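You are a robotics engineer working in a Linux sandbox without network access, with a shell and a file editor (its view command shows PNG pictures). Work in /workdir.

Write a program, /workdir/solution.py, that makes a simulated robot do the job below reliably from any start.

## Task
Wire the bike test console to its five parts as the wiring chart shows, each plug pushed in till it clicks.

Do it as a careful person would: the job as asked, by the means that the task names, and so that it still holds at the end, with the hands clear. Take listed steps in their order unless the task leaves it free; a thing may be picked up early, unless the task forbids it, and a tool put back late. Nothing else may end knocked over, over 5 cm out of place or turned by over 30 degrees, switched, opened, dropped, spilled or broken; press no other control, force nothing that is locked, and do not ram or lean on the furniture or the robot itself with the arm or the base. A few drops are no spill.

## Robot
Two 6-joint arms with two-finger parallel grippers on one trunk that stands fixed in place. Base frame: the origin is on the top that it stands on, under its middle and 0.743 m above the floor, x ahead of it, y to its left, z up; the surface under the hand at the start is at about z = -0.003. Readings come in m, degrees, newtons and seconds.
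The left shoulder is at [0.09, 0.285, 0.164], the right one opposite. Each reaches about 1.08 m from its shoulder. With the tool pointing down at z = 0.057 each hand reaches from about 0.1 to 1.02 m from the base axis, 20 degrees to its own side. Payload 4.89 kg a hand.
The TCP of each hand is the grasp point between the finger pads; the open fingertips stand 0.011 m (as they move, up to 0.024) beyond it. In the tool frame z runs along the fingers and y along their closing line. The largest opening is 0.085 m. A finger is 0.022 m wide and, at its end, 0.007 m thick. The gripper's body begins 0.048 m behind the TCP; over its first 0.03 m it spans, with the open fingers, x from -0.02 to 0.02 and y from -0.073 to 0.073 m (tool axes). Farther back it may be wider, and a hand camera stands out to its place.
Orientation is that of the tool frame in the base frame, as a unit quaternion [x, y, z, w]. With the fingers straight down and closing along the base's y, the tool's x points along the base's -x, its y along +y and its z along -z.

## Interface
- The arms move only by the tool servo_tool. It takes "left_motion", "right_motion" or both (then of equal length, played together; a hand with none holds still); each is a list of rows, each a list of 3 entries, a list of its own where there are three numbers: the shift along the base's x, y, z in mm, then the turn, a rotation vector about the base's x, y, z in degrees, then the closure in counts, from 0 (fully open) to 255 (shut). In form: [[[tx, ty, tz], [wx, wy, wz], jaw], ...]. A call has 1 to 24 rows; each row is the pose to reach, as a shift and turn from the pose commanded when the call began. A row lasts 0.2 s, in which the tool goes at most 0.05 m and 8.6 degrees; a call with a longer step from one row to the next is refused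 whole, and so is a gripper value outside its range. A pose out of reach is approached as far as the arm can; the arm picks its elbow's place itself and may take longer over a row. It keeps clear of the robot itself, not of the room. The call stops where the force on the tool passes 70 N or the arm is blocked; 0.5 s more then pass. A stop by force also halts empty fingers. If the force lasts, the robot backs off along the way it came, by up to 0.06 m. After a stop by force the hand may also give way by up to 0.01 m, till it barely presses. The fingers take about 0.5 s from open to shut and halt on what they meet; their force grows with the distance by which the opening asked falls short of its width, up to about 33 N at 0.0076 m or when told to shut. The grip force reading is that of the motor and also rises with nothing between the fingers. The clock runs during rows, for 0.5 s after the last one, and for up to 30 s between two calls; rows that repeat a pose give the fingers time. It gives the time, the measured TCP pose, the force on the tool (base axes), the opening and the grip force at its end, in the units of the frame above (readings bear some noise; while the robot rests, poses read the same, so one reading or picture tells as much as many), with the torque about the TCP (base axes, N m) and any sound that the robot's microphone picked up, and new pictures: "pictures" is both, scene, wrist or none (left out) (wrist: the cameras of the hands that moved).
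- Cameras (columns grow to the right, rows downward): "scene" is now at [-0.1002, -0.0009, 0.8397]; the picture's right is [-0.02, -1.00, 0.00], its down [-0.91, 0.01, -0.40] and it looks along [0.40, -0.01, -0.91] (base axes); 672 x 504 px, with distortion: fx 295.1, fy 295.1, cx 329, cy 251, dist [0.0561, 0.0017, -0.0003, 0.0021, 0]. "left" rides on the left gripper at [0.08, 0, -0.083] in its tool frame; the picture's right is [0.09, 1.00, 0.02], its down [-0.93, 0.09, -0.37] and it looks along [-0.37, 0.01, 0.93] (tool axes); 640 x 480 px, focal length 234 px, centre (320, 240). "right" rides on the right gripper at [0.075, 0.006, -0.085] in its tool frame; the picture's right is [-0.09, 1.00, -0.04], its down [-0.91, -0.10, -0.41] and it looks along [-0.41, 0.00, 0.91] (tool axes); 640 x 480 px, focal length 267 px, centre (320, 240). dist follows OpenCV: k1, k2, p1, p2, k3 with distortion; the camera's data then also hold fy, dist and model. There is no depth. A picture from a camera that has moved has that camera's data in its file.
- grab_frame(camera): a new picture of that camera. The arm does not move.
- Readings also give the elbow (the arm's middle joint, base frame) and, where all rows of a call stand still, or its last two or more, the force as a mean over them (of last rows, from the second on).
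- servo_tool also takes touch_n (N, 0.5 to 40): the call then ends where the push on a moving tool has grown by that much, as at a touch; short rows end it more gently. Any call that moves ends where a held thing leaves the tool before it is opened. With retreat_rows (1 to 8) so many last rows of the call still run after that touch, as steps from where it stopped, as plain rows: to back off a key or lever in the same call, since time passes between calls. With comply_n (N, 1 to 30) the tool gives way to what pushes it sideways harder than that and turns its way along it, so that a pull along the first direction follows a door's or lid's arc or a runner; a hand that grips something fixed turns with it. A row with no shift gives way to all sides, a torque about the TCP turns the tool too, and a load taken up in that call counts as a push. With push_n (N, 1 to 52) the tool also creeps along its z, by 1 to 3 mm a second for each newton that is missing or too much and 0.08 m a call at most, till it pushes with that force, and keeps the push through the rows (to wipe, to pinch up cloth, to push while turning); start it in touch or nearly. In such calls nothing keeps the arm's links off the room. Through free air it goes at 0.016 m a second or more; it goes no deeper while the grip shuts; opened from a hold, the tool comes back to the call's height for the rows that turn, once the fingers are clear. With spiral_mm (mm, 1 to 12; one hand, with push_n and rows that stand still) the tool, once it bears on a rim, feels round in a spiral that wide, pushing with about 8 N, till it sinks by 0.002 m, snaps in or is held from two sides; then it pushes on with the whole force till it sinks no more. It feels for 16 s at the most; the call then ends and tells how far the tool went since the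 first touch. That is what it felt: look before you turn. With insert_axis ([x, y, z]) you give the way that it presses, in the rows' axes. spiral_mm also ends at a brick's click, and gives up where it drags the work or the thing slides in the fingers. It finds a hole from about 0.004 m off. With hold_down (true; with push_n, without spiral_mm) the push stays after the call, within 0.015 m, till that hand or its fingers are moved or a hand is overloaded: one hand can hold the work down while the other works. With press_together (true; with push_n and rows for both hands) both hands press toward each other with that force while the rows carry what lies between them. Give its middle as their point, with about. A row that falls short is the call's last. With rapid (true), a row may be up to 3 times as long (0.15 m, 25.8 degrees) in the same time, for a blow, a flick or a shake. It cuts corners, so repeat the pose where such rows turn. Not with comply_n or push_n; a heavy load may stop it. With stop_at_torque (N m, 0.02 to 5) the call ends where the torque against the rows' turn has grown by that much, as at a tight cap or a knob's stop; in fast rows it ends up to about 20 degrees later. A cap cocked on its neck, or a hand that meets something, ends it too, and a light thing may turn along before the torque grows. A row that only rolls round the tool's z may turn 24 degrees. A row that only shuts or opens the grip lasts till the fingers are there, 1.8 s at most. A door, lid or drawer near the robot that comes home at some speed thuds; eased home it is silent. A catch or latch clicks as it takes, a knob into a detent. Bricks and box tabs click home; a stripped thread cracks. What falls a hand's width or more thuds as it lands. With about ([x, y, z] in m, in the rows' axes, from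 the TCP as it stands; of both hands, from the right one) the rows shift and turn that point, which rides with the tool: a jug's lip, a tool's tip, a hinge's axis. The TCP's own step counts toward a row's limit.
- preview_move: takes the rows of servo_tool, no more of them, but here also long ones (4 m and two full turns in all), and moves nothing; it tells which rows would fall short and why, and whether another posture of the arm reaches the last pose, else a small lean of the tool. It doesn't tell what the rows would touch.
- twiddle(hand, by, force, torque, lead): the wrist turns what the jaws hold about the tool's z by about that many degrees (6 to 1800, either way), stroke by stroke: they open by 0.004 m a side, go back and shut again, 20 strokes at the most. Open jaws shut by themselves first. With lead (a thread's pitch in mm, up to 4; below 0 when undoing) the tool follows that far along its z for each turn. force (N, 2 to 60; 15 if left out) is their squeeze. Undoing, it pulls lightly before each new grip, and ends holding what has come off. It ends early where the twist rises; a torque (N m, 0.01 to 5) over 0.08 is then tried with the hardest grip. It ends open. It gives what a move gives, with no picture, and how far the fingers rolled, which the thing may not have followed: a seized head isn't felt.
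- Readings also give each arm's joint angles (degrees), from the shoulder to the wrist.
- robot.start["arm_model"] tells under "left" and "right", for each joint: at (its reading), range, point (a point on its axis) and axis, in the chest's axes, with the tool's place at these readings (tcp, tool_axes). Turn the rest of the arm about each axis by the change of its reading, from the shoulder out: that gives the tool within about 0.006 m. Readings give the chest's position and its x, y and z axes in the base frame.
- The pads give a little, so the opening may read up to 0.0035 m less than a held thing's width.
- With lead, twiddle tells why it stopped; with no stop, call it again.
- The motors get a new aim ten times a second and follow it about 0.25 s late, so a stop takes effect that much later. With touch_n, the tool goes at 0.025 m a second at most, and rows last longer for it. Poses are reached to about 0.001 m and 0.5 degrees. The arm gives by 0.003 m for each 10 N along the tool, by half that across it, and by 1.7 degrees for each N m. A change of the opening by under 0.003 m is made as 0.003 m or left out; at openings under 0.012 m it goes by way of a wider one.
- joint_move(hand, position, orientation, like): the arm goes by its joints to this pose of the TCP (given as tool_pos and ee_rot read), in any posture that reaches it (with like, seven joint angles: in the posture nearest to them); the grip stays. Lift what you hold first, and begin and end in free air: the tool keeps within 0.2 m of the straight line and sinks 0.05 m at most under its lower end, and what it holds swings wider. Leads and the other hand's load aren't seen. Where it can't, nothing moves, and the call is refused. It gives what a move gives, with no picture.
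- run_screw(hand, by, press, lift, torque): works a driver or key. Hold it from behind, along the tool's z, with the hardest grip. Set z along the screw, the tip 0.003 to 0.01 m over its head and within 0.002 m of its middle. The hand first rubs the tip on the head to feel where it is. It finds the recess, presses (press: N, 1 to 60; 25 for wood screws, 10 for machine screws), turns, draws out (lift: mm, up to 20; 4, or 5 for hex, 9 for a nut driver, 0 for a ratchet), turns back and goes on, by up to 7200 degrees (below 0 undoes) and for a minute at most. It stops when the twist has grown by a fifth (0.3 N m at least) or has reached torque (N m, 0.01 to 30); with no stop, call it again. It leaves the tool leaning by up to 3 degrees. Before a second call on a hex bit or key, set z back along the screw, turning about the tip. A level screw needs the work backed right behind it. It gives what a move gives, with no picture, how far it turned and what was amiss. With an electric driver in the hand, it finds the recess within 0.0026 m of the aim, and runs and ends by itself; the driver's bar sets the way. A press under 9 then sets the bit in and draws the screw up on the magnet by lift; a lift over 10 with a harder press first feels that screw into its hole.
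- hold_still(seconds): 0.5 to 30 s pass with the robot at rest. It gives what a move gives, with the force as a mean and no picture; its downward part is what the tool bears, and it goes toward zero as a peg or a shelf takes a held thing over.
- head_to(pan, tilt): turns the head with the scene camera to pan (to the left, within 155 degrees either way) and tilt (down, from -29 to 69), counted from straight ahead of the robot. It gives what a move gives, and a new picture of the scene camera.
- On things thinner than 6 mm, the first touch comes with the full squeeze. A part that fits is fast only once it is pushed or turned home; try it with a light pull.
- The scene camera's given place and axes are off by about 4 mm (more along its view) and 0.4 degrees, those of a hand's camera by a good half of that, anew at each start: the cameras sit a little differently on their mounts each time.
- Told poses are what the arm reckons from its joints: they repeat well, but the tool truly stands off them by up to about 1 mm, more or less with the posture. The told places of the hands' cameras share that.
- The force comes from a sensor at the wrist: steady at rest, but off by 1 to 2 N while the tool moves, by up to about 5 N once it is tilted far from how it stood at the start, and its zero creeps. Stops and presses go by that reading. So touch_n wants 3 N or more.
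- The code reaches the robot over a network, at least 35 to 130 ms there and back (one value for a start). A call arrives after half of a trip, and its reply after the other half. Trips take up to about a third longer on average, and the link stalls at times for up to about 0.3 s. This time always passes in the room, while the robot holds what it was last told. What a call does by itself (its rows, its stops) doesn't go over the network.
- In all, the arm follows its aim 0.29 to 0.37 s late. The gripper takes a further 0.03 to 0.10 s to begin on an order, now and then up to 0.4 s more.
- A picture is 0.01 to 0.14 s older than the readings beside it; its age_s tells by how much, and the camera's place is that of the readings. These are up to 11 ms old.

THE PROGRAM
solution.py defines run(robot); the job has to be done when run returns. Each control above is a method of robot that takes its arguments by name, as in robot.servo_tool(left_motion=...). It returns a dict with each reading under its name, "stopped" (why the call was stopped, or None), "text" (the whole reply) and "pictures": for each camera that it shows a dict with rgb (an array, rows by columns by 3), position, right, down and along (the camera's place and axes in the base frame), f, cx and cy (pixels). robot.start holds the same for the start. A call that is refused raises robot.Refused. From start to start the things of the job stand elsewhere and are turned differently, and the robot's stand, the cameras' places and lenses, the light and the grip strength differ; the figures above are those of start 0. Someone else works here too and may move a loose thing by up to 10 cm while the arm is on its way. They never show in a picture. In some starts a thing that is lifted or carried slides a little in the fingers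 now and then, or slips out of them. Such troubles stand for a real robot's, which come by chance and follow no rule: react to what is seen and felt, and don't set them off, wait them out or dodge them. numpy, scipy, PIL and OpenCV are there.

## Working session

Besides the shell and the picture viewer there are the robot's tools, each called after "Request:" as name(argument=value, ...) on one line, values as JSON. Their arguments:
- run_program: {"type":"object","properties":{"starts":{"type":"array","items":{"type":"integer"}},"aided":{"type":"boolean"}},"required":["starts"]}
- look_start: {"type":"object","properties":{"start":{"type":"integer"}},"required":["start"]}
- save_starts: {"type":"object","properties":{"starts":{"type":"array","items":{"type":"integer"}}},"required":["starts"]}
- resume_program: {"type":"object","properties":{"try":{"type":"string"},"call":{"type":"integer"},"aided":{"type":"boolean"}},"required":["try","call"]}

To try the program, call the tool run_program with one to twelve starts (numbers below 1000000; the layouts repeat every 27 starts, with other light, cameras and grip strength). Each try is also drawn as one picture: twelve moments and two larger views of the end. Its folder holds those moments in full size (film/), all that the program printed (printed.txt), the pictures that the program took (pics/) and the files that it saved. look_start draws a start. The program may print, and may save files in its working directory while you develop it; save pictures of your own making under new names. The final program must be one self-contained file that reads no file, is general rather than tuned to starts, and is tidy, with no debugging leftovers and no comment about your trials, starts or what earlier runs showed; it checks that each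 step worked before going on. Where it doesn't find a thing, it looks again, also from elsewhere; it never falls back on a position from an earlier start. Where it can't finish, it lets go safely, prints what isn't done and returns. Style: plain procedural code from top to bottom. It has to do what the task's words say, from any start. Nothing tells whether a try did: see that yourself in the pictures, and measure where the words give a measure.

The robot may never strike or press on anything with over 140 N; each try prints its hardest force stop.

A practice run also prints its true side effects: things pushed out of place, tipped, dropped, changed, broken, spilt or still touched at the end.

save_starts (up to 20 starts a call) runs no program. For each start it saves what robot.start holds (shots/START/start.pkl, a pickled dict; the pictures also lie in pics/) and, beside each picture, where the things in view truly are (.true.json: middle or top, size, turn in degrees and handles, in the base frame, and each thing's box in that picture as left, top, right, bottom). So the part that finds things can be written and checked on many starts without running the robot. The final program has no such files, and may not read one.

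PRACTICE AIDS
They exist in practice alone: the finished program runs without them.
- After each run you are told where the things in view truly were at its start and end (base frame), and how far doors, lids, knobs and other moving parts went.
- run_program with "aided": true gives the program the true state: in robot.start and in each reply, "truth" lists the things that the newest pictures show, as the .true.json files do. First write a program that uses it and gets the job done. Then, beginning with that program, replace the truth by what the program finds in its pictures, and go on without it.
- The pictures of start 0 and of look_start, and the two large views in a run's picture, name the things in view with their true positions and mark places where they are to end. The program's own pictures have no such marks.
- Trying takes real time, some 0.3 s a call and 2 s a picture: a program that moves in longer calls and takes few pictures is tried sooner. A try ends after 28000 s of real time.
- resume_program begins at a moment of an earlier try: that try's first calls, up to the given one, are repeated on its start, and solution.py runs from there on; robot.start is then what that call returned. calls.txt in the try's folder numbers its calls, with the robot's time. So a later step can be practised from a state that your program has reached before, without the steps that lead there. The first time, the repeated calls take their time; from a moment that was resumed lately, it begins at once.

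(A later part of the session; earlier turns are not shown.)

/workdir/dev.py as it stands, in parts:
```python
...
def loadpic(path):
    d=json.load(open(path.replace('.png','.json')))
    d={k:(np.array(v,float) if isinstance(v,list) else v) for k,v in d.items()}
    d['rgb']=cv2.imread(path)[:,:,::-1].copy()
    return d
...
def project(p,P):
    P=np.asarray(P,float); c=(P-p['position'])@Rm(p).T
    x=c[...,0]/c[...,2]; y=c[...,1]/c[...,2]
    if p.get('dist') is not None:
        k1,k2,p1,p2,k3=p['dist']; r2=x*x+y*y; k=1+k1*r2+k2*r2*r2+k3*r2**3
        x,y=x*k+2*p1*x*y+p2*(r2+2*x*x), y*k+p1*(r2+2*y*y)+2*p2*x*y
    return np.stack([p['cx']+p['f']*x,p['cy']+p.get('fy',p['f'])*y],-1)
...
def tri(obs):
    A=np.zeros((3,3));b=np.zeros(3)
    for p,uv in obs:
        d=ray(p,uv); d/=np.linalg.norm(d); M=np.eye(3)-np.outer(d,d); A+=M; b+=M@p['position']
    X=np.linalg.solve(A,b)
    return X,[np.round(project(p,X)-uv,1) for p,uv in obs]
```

Request:
run_program(starts=[0], aided=true)

```text
start 0: the program ran to its end; ended at 39 s after 22 calls; force stops 0; side effects: none; picture: runs/002_start0/film.png
truly, at the start (base frame, m): red lead middle [0.278, 0.323, -0.001]; red plug middle [0.428, 0.386, 0.003], turned -64.0 degrees; red plug middle [0.335, 0.306, 0.003], turned -47.0 degrees; blue lead middle [0.164, 0.104, 0.001]; blue plug middle [0.268, 0.125, 0.003], turned -104.0 degrees; blue plug middle [0.275, 0.053, 0.003], turned -95.0 degrees; yellow lead middle [0.173, -0.257, -0.001]; yellow plug middle [0.31, -0.249, 0.004], turned -59.0 degrees; yellow plug middle [0.248, -0.307, 0.003], turned -107.0 degrees; green lead middle [0.125, 0.201, 0.0]; green plug middle [0.211, 0.237, 0.003], turned -100.0 degrees; green plug middle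 [0.266, 0.146, 0.004], turned -94.0 degrees; white lead middle [0.179, -0.064, -0.001]; white plug middle [0.291, -0.071, 0.003], turned -98.0 degrees; white plug middle [0.288, -0.098, 0.003], turned -104.0 degrees; wiring chart middle [0.591, -0.013, 0.211], turned -101.0 degrees
truly, at the end (base frame, m): red lead middle [0.278, 0.323, -0.001]; red plug middle [0.335, 0.306, 0.003], turned -47.0 degrees; blue lead middle [0.164, 0.104, 0.001]; blue plug middle [0.268, 0.125, 0.003], turned -104.0 degrees; blue plug middle [0.275, 0.053, 0.003], turned -95.0 degrees; yellow lead middle [0.173, -0.257, -0.001]; yellow plug middle [0.31, -0.249, 0.004], turned -59.0 degrees; yellow plug middle [0.248, -0.307, 0.003], turned -107.0 degrees; green lead middle [0.125, 0.201, 0.0]; green plug middle [0.211, 0.237, 0.003], turned -100.0 degrees; green plug middle [0.266, 0.146, 0.004], turned -94.0 degrees; white lead middle [0.179, -0.064, -0.001]; white plug middle [0.291, -0.071, 0.003], turned -98.0 degrees; white plug middle [0.288, -0.098, 0.003], turned -104.0 degrees; wiring chart middle [0.591, -0.013, 0.211], turned -101.0 degrees
ght_finger_gap: 0.0851
right_grip_force: 0.0
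right_joint angles: [54.1, 17.0, 0.0, 120.2, 145.6, 108.1, 63.7]
right_elbow: [0.127, -0.315, 0.571]
right joints allow a turn about the tool's z of: [110.0, -240.0]
chest position: [0.0001, 0.0, 0.1639]
chest axes: [[1.0, 0.0, 0.0], [0.0, 1.0, 0.0], [0.0, 0.0, 1.0]]
head pan, tilt: [-0.9, 66.1]
right [0.3583 0.0314 0.06  ] [0.3582, 0.0316, 0.0598] None [54.0, 21.7, 0.0, 121.3, 156.4, 117.0, 62.3] 0.0851 8.3
right [ 0.3466 -0.0275  0.06  ] [0.3462, -0.0269, 0.0596] None [50.8, 16.3, 0.0, 130.7, 162.0, 116.3, 58.5] 0.0851 9.8
right [ 0.3194 -0.1648  0.06  ] [0.3197, -0.1652, 0.0606] None [37.7, 2.7, 0.0, 151.9, 175.4, 112.1, 44.8] 0.0851 11.7
right [ 0.3019 -0.2531  0.06  ] [0.305, -0.2368, 0.0594] None [20.1, -13.1, 0.0, 159.4, 165.4, 100.9, 29.2] 0.0851 12.9
right [ 0.2746 -0.3395  0.06  ] [0.3052, -0.2367, 0.0595] None [20.2, -13.0, 0.0, 159.4, 165.3, 101.1, 29.3] 0.0851 13.8
right [ 0.29  -0.085  0.05 ] [0.2897, -0.0854, 0.0502] None [36.3, 3.5, 0.0, 135.5, 139.1, 90.1, 36.3] 0.0851 15.7
right [ 0.3  -0.3   0.25] [0.3001, -0.2995, 0.2497] None [-3.4, -37.6, 0.0, 128.9, 91.3, 89.9, -3.4] 0.0851 18.3
left [0.4243 0.3649 0.06  ] [0.4238, 0.3649, 0.0606] None [-19.8, -8.1, 0.0, 154.6, 163.8, 80.2, -29.4] 0.0851 20.8
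left [0.401  0.2472 0.06  ] [0.4007, 0.2475, 0.0597] None [4.7, -3.5, 0.0, 152.2, 168.7, 87.7, -5.9] 0.0851 22.5
left [0.3699 0.0902 0.06  ] [0.3701, 0.0905, 0.0597] None [36.1, 11.7, 0.0, 144.3, 183.9, 102.0, 21.8] 0.0851 24.6
left [0.267 0.135 0.04 ] [0.2668, 0.1347, 0.0407] None [31.8, -2.5, 0.0, 143.7, 141.0, 90.1, 31.6] 0.0851 26.6
left [0.267 0.135 0.06 ] [0.2668, 0.1349, 0.0598] None [31.6, -6.0, 0.0, 142.8, 137.2, 89.9, 31.5] 0.0525 27.9
left [0.267 0.135 0.06 ] [0.2669, 0.1348, 0.0598] None [31.8, -5.7, 0.0, 142.3, 136.3, 90.1, 32.1] 0.0352 29.1
left [0.267 0.135 0.06 ] [0.2681, 0.1349, 0.0594] None [31.3, -5.8, 0.0, 142.5, 136.7, 89.7, 31.2] 0.0253 30.4
left [0.267 0.135 0.06 ] [0.2668, 0.1357, 0.061] None [31.9, -6.1, 0.0, 142.5, 136.6, 90.4, 31.7] 0.0184 31.7
left [0.267 0.135 0.06 ] [0.2668, 0.1343, 0.0598] None [31.6, -5.9, 0.0, 142.5, 136.6, 89.8, 31.9] 0.0112 33.0
left [0.267 0.135 0.06 ] [0.2668, 0.1355, 0.0597] None [31.8, -5.8, 0.0, 142.3, 136.3, 90.2, 31.5] 0.0 34.2
left [0.3 0.2 0.2] [0.3001, 0.2002, 0.1999] None [18.0, -25.1, 0.0, 130.9, 105.6, 89.8, -51.7] 0.0851 37.1
left [0.33 0.25 0.1 ] [0.3304, 0.2494, 0.1006] None [-20.2, -30.3, 0.0, 152.8, 116.9, 60.5, -101.8] 0.0851 39.0
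```

```bash
cd /workdir; ls runs/002_start0 runs/002_start0/pics; head -40 runs/002_start0/printed.txt; cat runs/002_start0/calls.txt | head
```

```text
runs/002_start0:
calls.txt
film
film.png
pics
printed.txt
solution.py

runs/002_start0/pics:
000_left.json
000_left.png
000_right.json
000_right.png
000_scene.json
000_scene.png
002_right.json
002_right.png
003_right.json
003_right.png
003_scene.json
003_scene.png
004_right.json
004_right.png
005_right.json
005_right.png
006_right.json
006_right.png
007_right.json
007_right.png
007_scene.json
007_scene.png
008_right.json
008_right.png
008_scene.json
008_scene.png
009_right.json
009_right.png
010_right.json
010_right.png
011_left.json
011_left.png
011_scene.json
011_scene.png
012_left.json
012_left.png
013_left.json
013_left.png
014_left.json
014_left.png
017_left.json
017_left.png
019_left.json
019_left.png
022_left.json
022_left.png
023_left.json
023_left.png
025_left.json
025_left.png
025_scene.json
025_scene.png
['Refused', '__class__', '__copy__', '__deepcopy__', '__delattr__', '__dict__', '__dir__', '__doc__', '__eq__', '__firstlineno__', '__format__', '__ge__', '__getattr__', '__getattribute__', '__getstate__', '__gt__', '__hash__', '__init__', '__init_subclass__', '__le__', '__lt__', '__module__', '__ne__', '__new__', '__reduce__', '__reduce_ex__', '__repr__', '__setattr__', '__sizeof__', '__static_attributes__', '__str__', '__subclasshook__', '__weakref__', '_answer', '_n', 'start']
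left [0.4  0.42 0.33] [0.4, 0.4198, 0.3297] None [-23.1, -24.8, 0.0, 111.6, 86.7, 90.1, -34.3] 0.0851 2.3
right [0.2994 0.043  0.25  ] [0.2993, 0.0436, 0.2501] None [47.8, 3.1, 0.0, 101.1, 104.5, 90.0, 59.1] 0.0851 4.7
right [0.319  0.0391 0.07  ] [0.3191, 0.0382, 0.0704] None [54.1, 17.0, 0.0, 120.2, 145.6, 108.1, 63.7] 0.0851 6.8
clock: 6.8
left_tool_pos: [0.4003, 0.4199, 0.3298]
left_ee_rot: [0.098, 0.995, 0.0, -0.001]
left_contact_force: [0.2, 0.0, 0.2]
left_mean force: [0.3, -0.12, -0.01]
left_moment: [0.0, 0.05, 0.02]
left_finger_gap: 0.0851
left_grip_force: 0.0
left_joint angles: [-23.1, -24.8, 0.0, 111.6, 86.7, 90.1, -34.3]
left_elbow: [-0.1011, 0.344, 0.55]
right_tool_pos: [0.3191, 0.0382, 0.0704]
right_ee_rot: [0.094, 0.98, -0.019, 0.172]
right_contact_force: [-0.6, 0.2, -0.3]
right_mean force: [-0.2, 0.38, -0.39]
right_moment: [0.02, -0.1, -0.07]
right_finger_gap: 0.0851
right_grip_force: 0.0
right_joint angles: [54.1, 17.0, 0.0, 120.2, 145.6, 108.1, 63.7]
right_elbow: [0.127, -0.315, 0.571]
right joints allow a turn about the tool's z of: [110.0, -240.0]
chest position: [0.0001, 0.0, 0.1639]
chest axes: [[1.0, 0.0, 0.0], [0.0, 1.0, 0.0], [0.0, 0.0, 1.0]]
head pan, tilt: [-0.9, 66.1]
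right [0.3583 0.0314 0.06  ] [0.3582, 0.0316, 0.0598] None [54.0, 21.7, 0.0, 121.3, 156.4, 117.0, 62.3] 0.0851 8.3
right [ 0.3466 -0.0275  0.06  ] [0.3462, -0.0269, 0.0596] None [50.8, 16.3, 0.0, 130.7, 162.0, 116.3, 58.5] 0.0851 9.8
right [ 0.3194 -0.1648  0.06  ] [0.3197, -0.1652, 0.0606] None [37.7, 2.7, 0.0, 151.9, 175.4, 112.1, 44.8] 0.0851 11.7
right [ 0.3019 -0.2531  0.06  ] [0.305, -0.2368, 0.0594] None [20.1, -13.1, 0.0, 159.4, 165.4, 100.9, 29.2] 0.0851 12.9
right [ 0.2746 -0.3395  0.06  ] [0.3052, -0.2367, 0.0595] None [20.2, -13.0, 0.0, 159.4, 165.3, 101.1, 29.3] 0.0851 13.8
right [ 0.29  -0.085  0.05 ] [0.2897, -0.0854, 0.0502] None [36.3, 3.5, 0.0, 135.5, 139.1, 90.1, 36.3] 0.0851 15.7
right [ 0.3  -0.3   0.25] [0.3001, -0.2995, 0.2497] None [-3.4, -37.6, 0.0, 128.9, 91.3, 89.9, -3.4] 0.0851 18.3
left [0.4243 0.3649 0.06  ] [0.4238, 0.3649, 0.0606] None [-19.8, -8.1, 0.0, 154.6, 163.8, 80.2, -29.4] 0.0851 20.8
left [0.401  0.2472 0.06  ] [0.4007, 0.2475, 0.0597] None [4.7, -3.5, 0.0, 152.2, 168.7, 87.7, -5.9] 0.0851 22.5
left [0.3699 0.0902 0.06  ] [0.3701, 0.0905, 0.0597] None [36.1, 11.7, 0.0, 144.3, 183.9, 102.0, 21.8] 0.0851 24.6
left [0.267 0.135 0.04 ] [0.2668, 0.1347, 0.0407] None [31.8, -2.5, 0.0, 143.7, 141.0, 90.1, 31.6] 0.0851 26.6
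left [0.267 0.135 0.06 ] [0.2668, 0.1349, 0.0598] None [31.6, -6.0, 0.0, 142.8, 137.2, 89.9, 31.5] 0.0525 27.9
left [0.267 0.135 0.06 ] [0.2669, 0.1348, 0.0598] None [31.8, -5.7, 0.0, 142.3, 136.3, 90.1, 32.1] 0.0352 29.1
1 2.3 s servo_tool
2 4.7 s servo_tool
3 6.8 s servo_tool
4 8.3 s servo_tool
5 9.8 s servo_tool
6 11.7 s servo_tool
7 12.9 s servo_tool
8 13.8 s servo_tool
9 15.7 s servo_tool
10 18.3 s servo_tool
```

View /workdir/runs/002_start0/film.png

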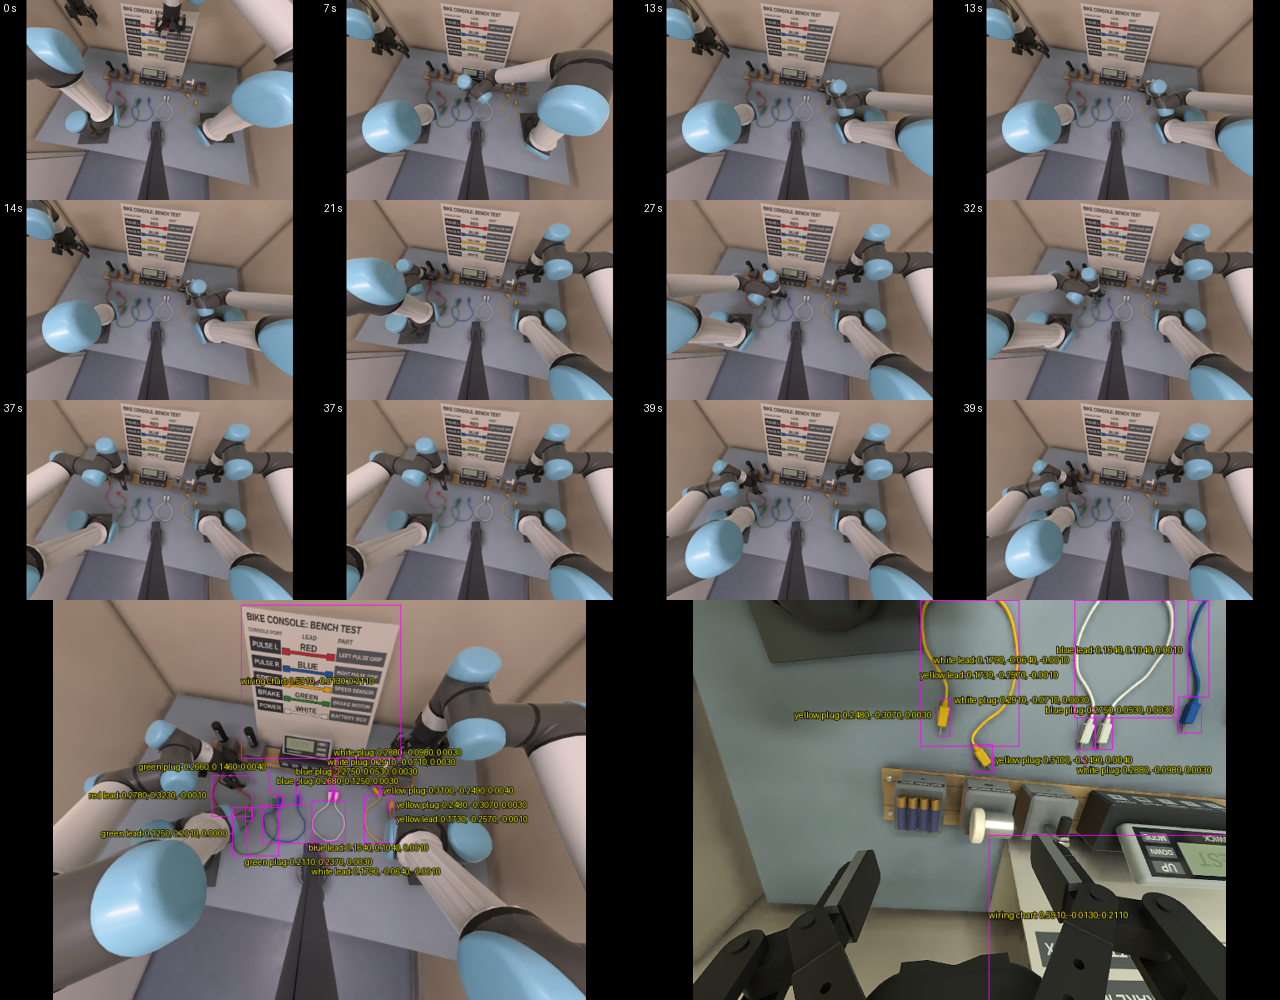

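```bash
cd /workdir && cat > mont.py <<'EOF'
import sys,cv2,numpy as np
# usage: mont.py out cols scale files...
out,cols,sc=sys.argv[1],int(sys.argv[2]),float(sys.argv[3])
ims=[]
for f in sys.argv[4:]:
    im=cv2.imread(f)
    if '_left' in f or '_right' in f: im=im[::-1,::-1].copy()
    im=cv2.resize(im,(int(640*sc),int(480*sc)),interpolation=cv2.INTER_CUBIC if sc>=1 else cv2.INTER_AREA)
    cv2.putText(im,f.split('/')[-1][:-4],(4,14),0,0.5,(0,255,255),1)
    ims.append(im)
while len(ims)%cols: ims.append(ims[0]*0)
cv2.imwrite(out,np.vstack([np.hstack(ims[i:i+cols]) for i in range(0,len(ims),cols)]))
EOF
P=runs/002_start0/pics; python3 mont.py view/a.png 2 1.3 $P/00{2,3,4,6}_right.png;  python3 mont.py view/b.png 2 1.3 $P/009_right.png $P/0{11,14,19}_left.png
```

```text
(no output)
```

View /workdir/view/a.png

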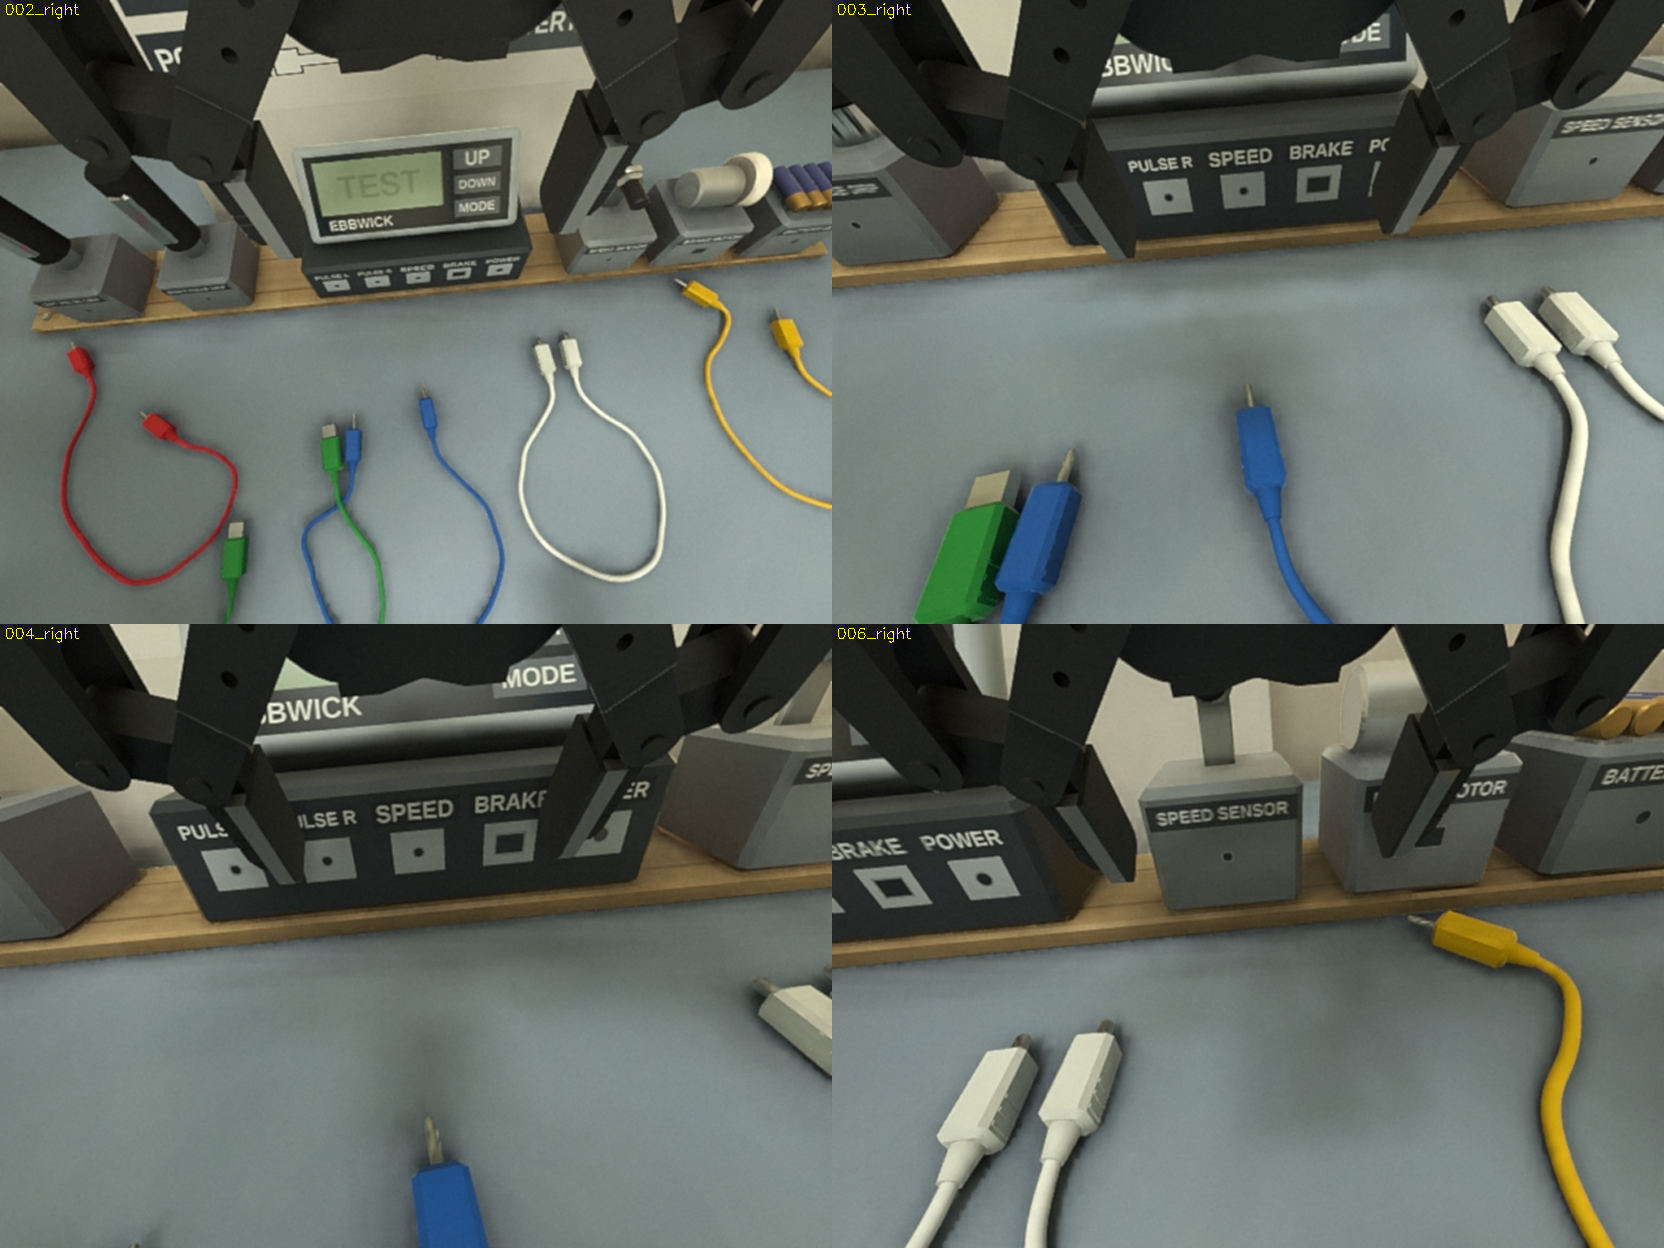

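View /workdir/view/b.png

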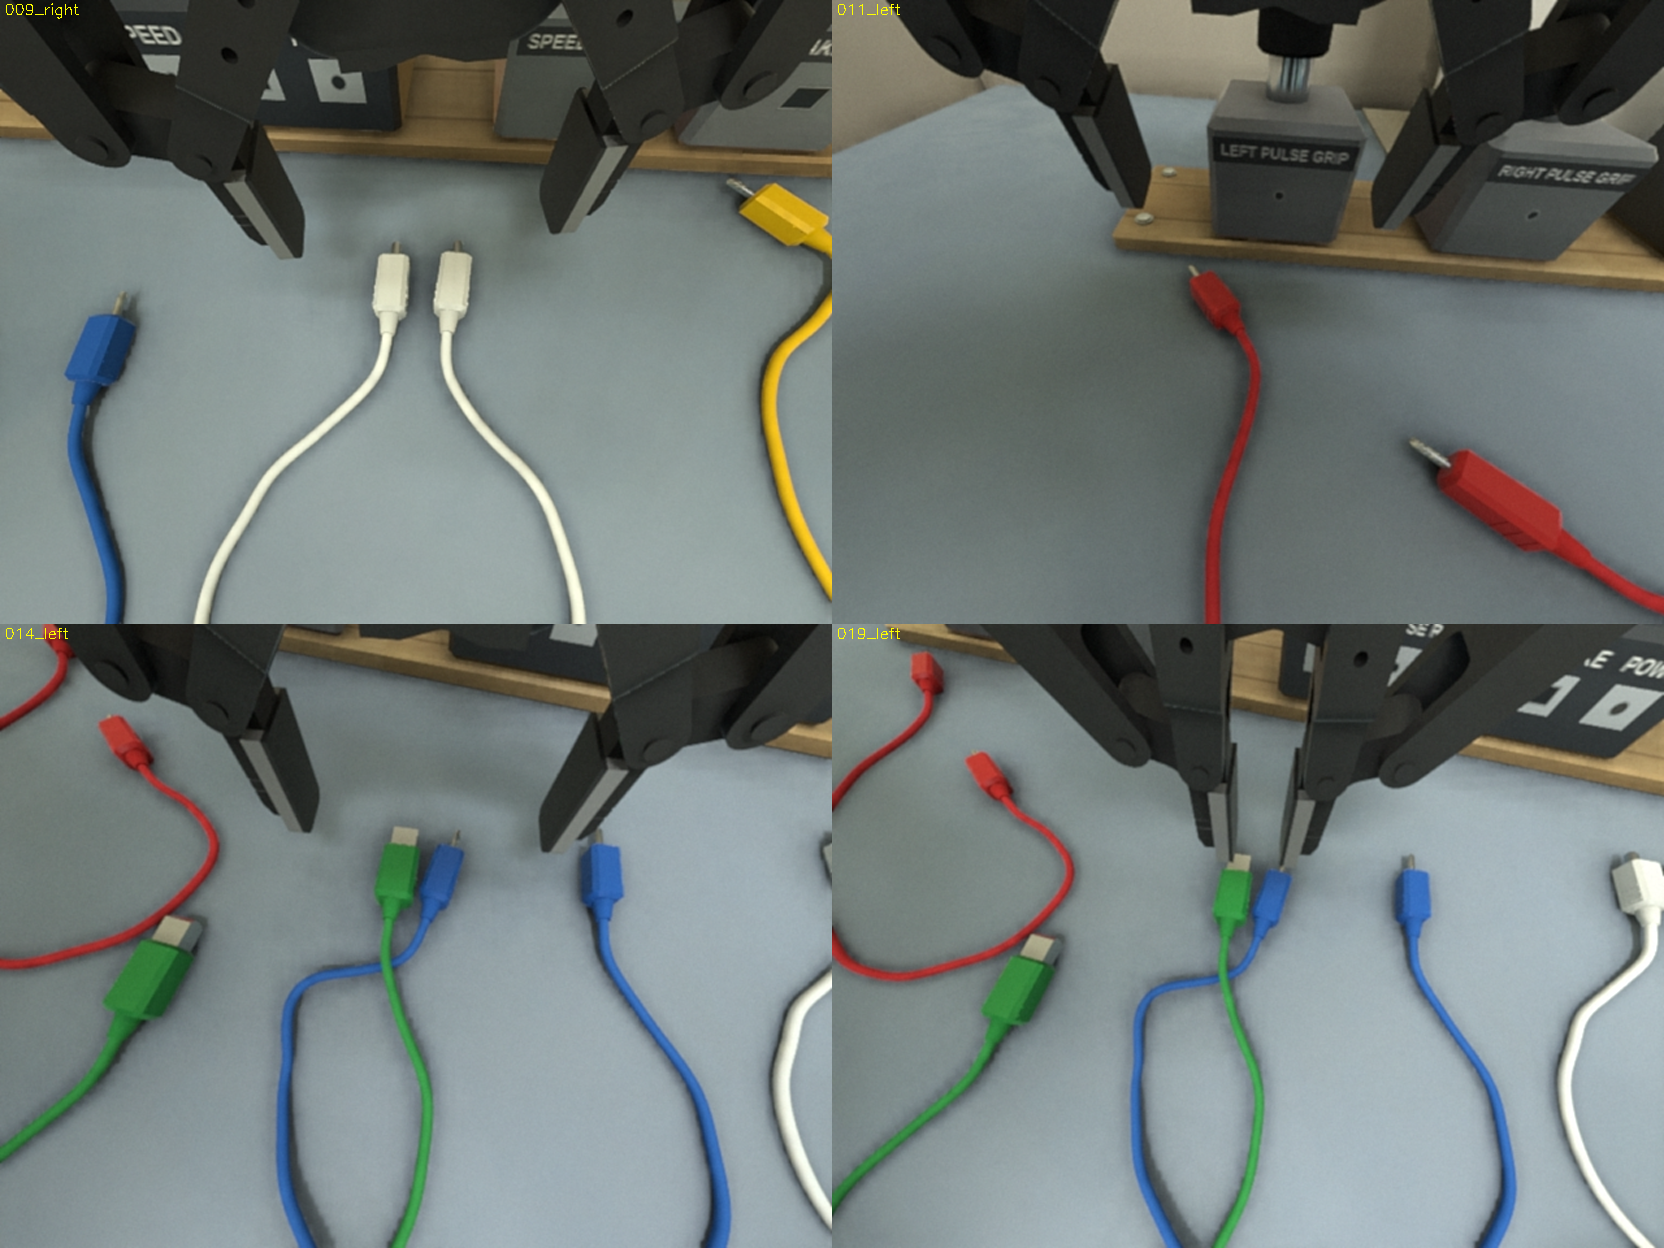

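```bash
cd /workdir && cat > crop.py <<'EOF'
import sys,cv2,numpy as np
# usage: crop.py out cols scale w h  file:x:y ... (x,y centre in the upright picture)
out,cols,sc,w,h=sys.argv[1],int(sys.argv[2]),int(sys.argv[3]),int(sys.argv[4]),int(sys.argv[5])
ims=[]
for a in sys.argv[6:]:
    f,x,y=a.split(':'); x=int(x)-w//2; y=int(y)-h//2
    im=cv2.imread(f)
    if '_left' in f or '_right' in f: im=im[::-1,::-1].copy()
    im=cv2.copyMakeBorder(im,300,300,300,300,0)[y+300:y+300+h,x+300:x+300+w]
    im=cv2.resize(im,None,fx=sc,fy=sc,interpolation=cv2.INTER_CUBIC)
    cv2.putText(im,f.split('/')[-1][:-4]+f' {x},{y}',(4,14),0,0.5,(0,255,255),1)
    ims.append(im)
while len(ims)%cols: ims.append(ims[0]*0)
cv2.imwrite(out,np.vstack([np.hstack(ims[i:i+cols]) for i in range(0,len(ims),cols)]))
EOF
P=runs/002_start0/pics; python3 crop.py view/a.png 3 5 110 100 $P/003_right.png:140:390 $P/003_right.png:350:140 $P/014_left.png:120:265 $P/009_right.png:590:90 $P/006_right.png:180:345 $P/011_left.png:485:365
python3 mont.py view/b.png 3 0.85 $P/00{5,7}_right.png $P/0{12,13,22,25}_left.png
```

```text
(no output)
```

View /workdir/view/a.png

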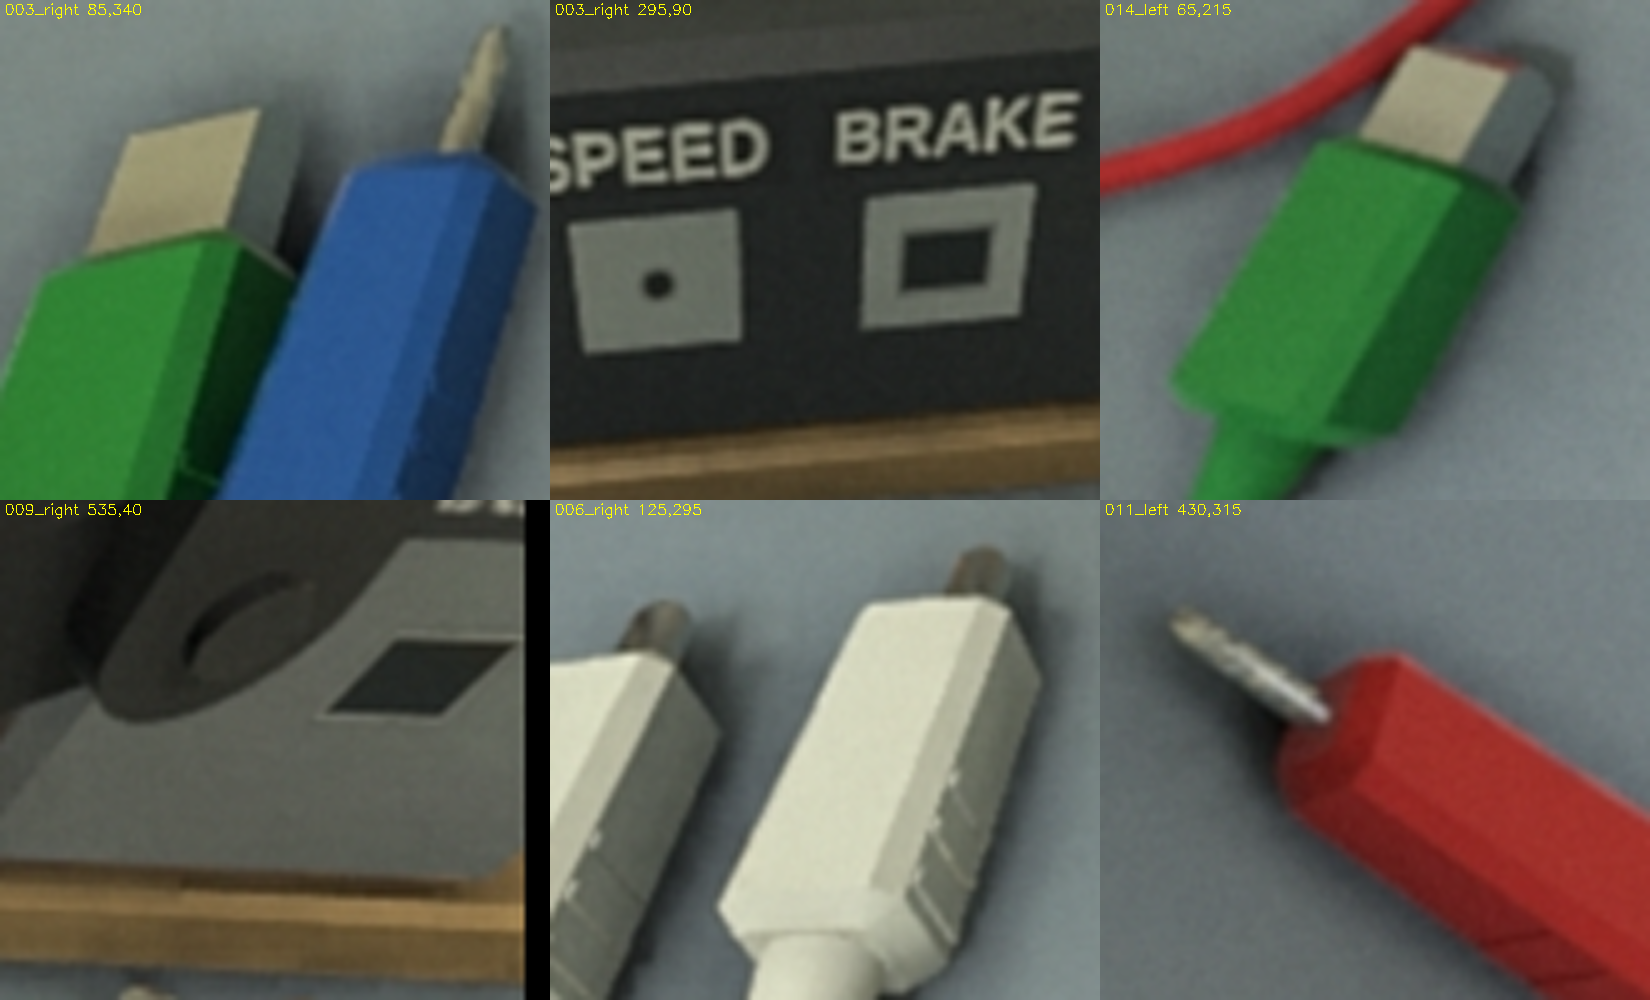

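View /workdir/view/b.png

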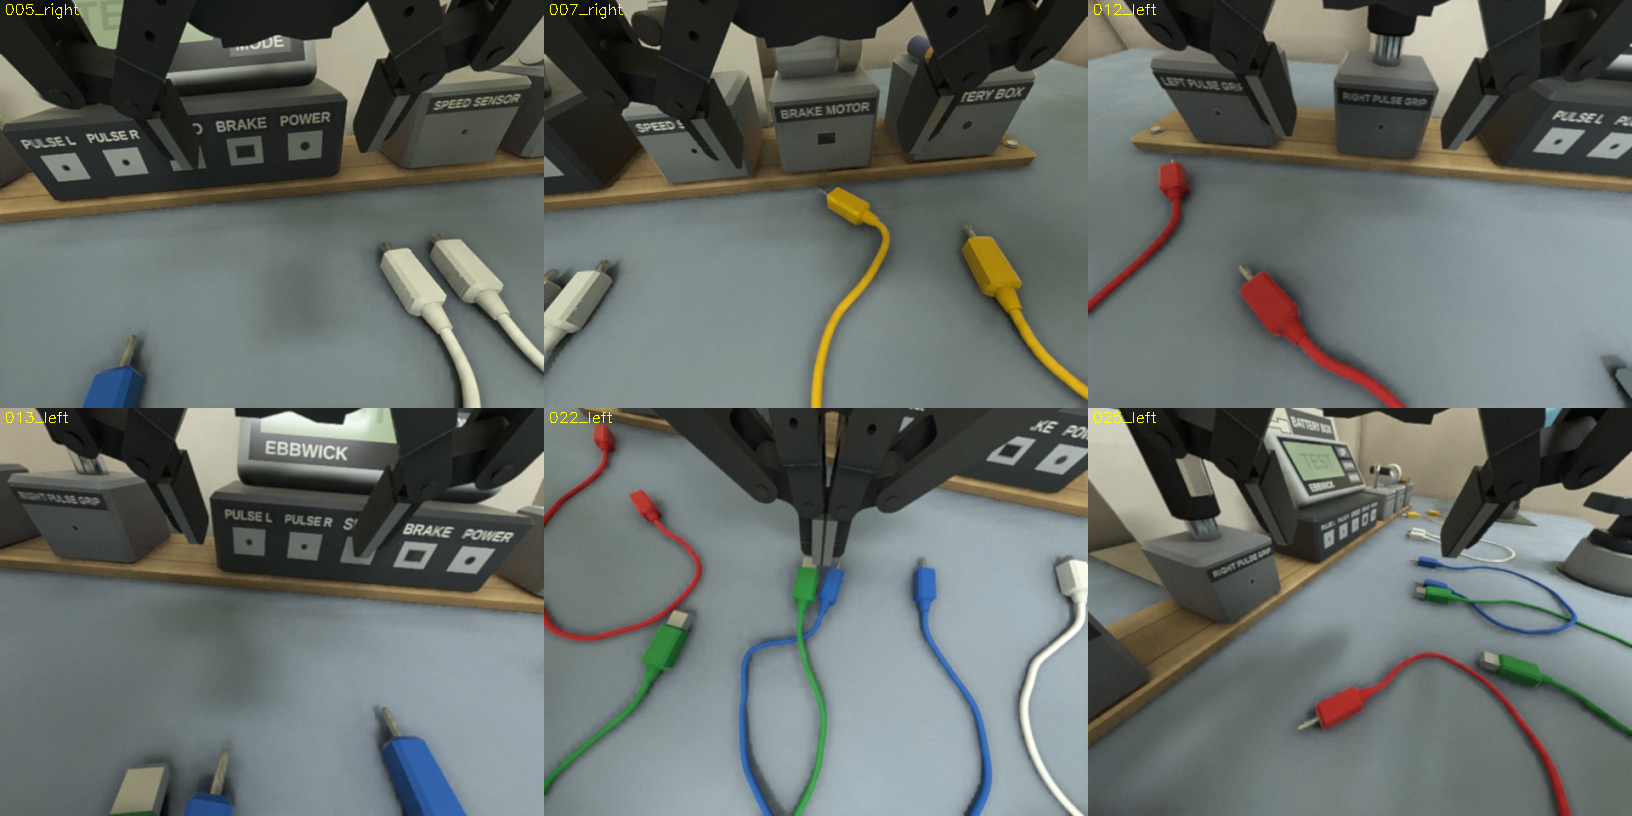

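```bash
cd /workdir && cat > t1.py <<'EOF'
from dev import *
np.set_printoptions(precision=4,suppress=True,linewidth=200)
P='runs/002_start0/pics/'
pics={n:loadpic(P+n+'.png') for n in ['002_right','003_right','004_right','005_right','006_right','007_right','009_right','010_right','011_left','012_left','013_left','025_left','019_left']}
def ref(n,u,v,r=5):
    p=pics[n]; u,v=639-u,479-v
    g=p['rgb'].astype(float).mean(2)
    for _ in range(4):
        i,j=int(round(v)),int(round(u)); w=g[i-r:i+r+1,j-r:j+r+1]
        w=np.clip((np.median(w)*0.6+w.min()*0.4)-w,0,None); yy,xx=np.mgrid[-r:r+1,-r:r+1]
        u,v=j+(w*xx).sum()/w.sum(),i+(w*yy).sum()/w.sum()
    return p,np.array([u,v])
A=lambda n,x,y,ox,oy,s:ref(n,(x-ox)/s,(y-oy)/s)
pts={'PL':[A('004_right',235,869,0,624,1.3),A('005_right',67,167,0,0,.85),A('013_left',248,542,0,408,.85)],
'PR':[A('004_right',327,861,0,624,1.3),A('005_right',126,162,0,0,.85),A('013_left',304,547,0,408,.85),A('003_right',1168,197,832,0,1.3)],
'SP':[A('004_right',418,852,0,624,1.3),A('003_right',1243,190,832,0,1.3)],
'PW':[A('005_right',305,146,0,0,.85),A('013_left',471,560,0,408,.85),A('006_right',985,879,832,624,1.3),A('009_right',338,82,0,0,1.3)],
'sens':[A('006_right',1227,857,832,624,1.3),A('005_right',464,131,0,0,.85),A('007_right',695,151,544,0,.85),A('003_right',1593,160,832,0,1.3)],
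'bat':[A('006_right',1643,816,832,624,1.3),A('007_right',967,125,544,0,.85)],
'RG':[A('011_left',1532,215,832,0,1.3),A('012_left',1381,127,1088,0,.85),A('013_left',74,527,0,408,.85),A('025_left',1252,580,1088,408,.85),A('003_right',855,226,832,0,1.3)],
'LG':[A('011_left',1279,195,832,0,1.3),A('012_left',1218,113,1088,0,.85)]}
X={}
for k,o in pts.items():
    X[k],e=tri(o); print(k,X[k],e)
l=X['PL']-X['PW']; l=X['RG']-X['sens']; l[2]=0; l/=np.linalg.norm(l); n=np.array([l[1],-l[0],0]); c=(X['PL']+X['PW'])/2
print(np.degrees(np.arctan2(n[1],n[0])),c)
for k in X: print(k,(X[k]-c)@n,(X[k]-c)@l,X[k][2])
# rectified front plane
yy,zz=np.meshgrid(np.arange(0.44,-0.44,-0.00055),np.arange(0.1,-0.01,-0.00055))
Q=c*[1,1,0]+yy[...,None]*l+zz[...,None]*np.array([0,0,1])
rows=[]
for nme in ['002_right','003_right','006_right','007_right','012_left','013_left']:
    uv=project(pics[nme],Q).astype(np.float32); rows.append(cv2.remap(pics[nme]['rgb'],uv[...,0],uv[...,1],cv2.INTER_CUBIC))
cv2.imwrite('view/a.png',np.vstack(rows)[...,::-1])
EOF
python3 t1.py
```

```text
PL [0.4142 0.1062 0.0356] [array([1. , 0.8]), array([0. , 1.2]), array([-0.4, -1.9])]
PR [0.4038 0.0654 0.0362] [array([0.2, 0.3]), array([0.7, 0.5]), array([ 0. , -2.5]), array([0.1, 1.6])]
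SP [0.3864 0.0278 0.04  ] [array([-0.,  0.]), array([0., 0.])]
PW [ 0.3785 -0.0543  0.0367] [array([-1.7,  0.8]), array([ 2.3, -3.4]), array([ 2.4, -0.2]), array([-0.1,  3.7])]
sens [ 0.3593 -0.1608  0.0353] [array([-0.2, -0.7]), array([ 0.2, -0.5]), array([0.2, 0.1]), array([-0.4,  0.9])]
bat [ 0.3232 -0.3417  0.0359] [array([-0.2, -0.6]), array([0.2, 0.6])]
RG [0.4338 0.232  0.0382] [array([ 0.9, -1.6]), array([-0.6, -0.8]), array([-5.,  0.]), array([-0.2, -1.1]), array([6.2, 2.1])]
LG [0.4555 0.3507 0.0393] [array([ 0.1, -0.6]), array([0.1, 0.6])]
-10.738577277087524 [0.3964 0.0259 0.0361]
PL 0.0025730113425205267 0.08214656757086224 0.03557658474919851
PR -4.5676868099271715e-05 0.04011029517304261 0.03617052145874864
SP -0.010147049574311635 -3.16795284722638e-05 0.03995697323029283
PW -0.0025730113425205267 -0.08214656757086224 0.03666070048672012
sens -0.0015918569141203241 -0.19040821920831372 0.03527355196849815
bat -0.0034001969160107792 -0.37481592259287283 0.035883283556660164
RG -0.001591856914120324 0.2094196996924209 0.0381613161970175
LG -0.002385641408865391 0.33010565288811755 0.03928396187466791
```

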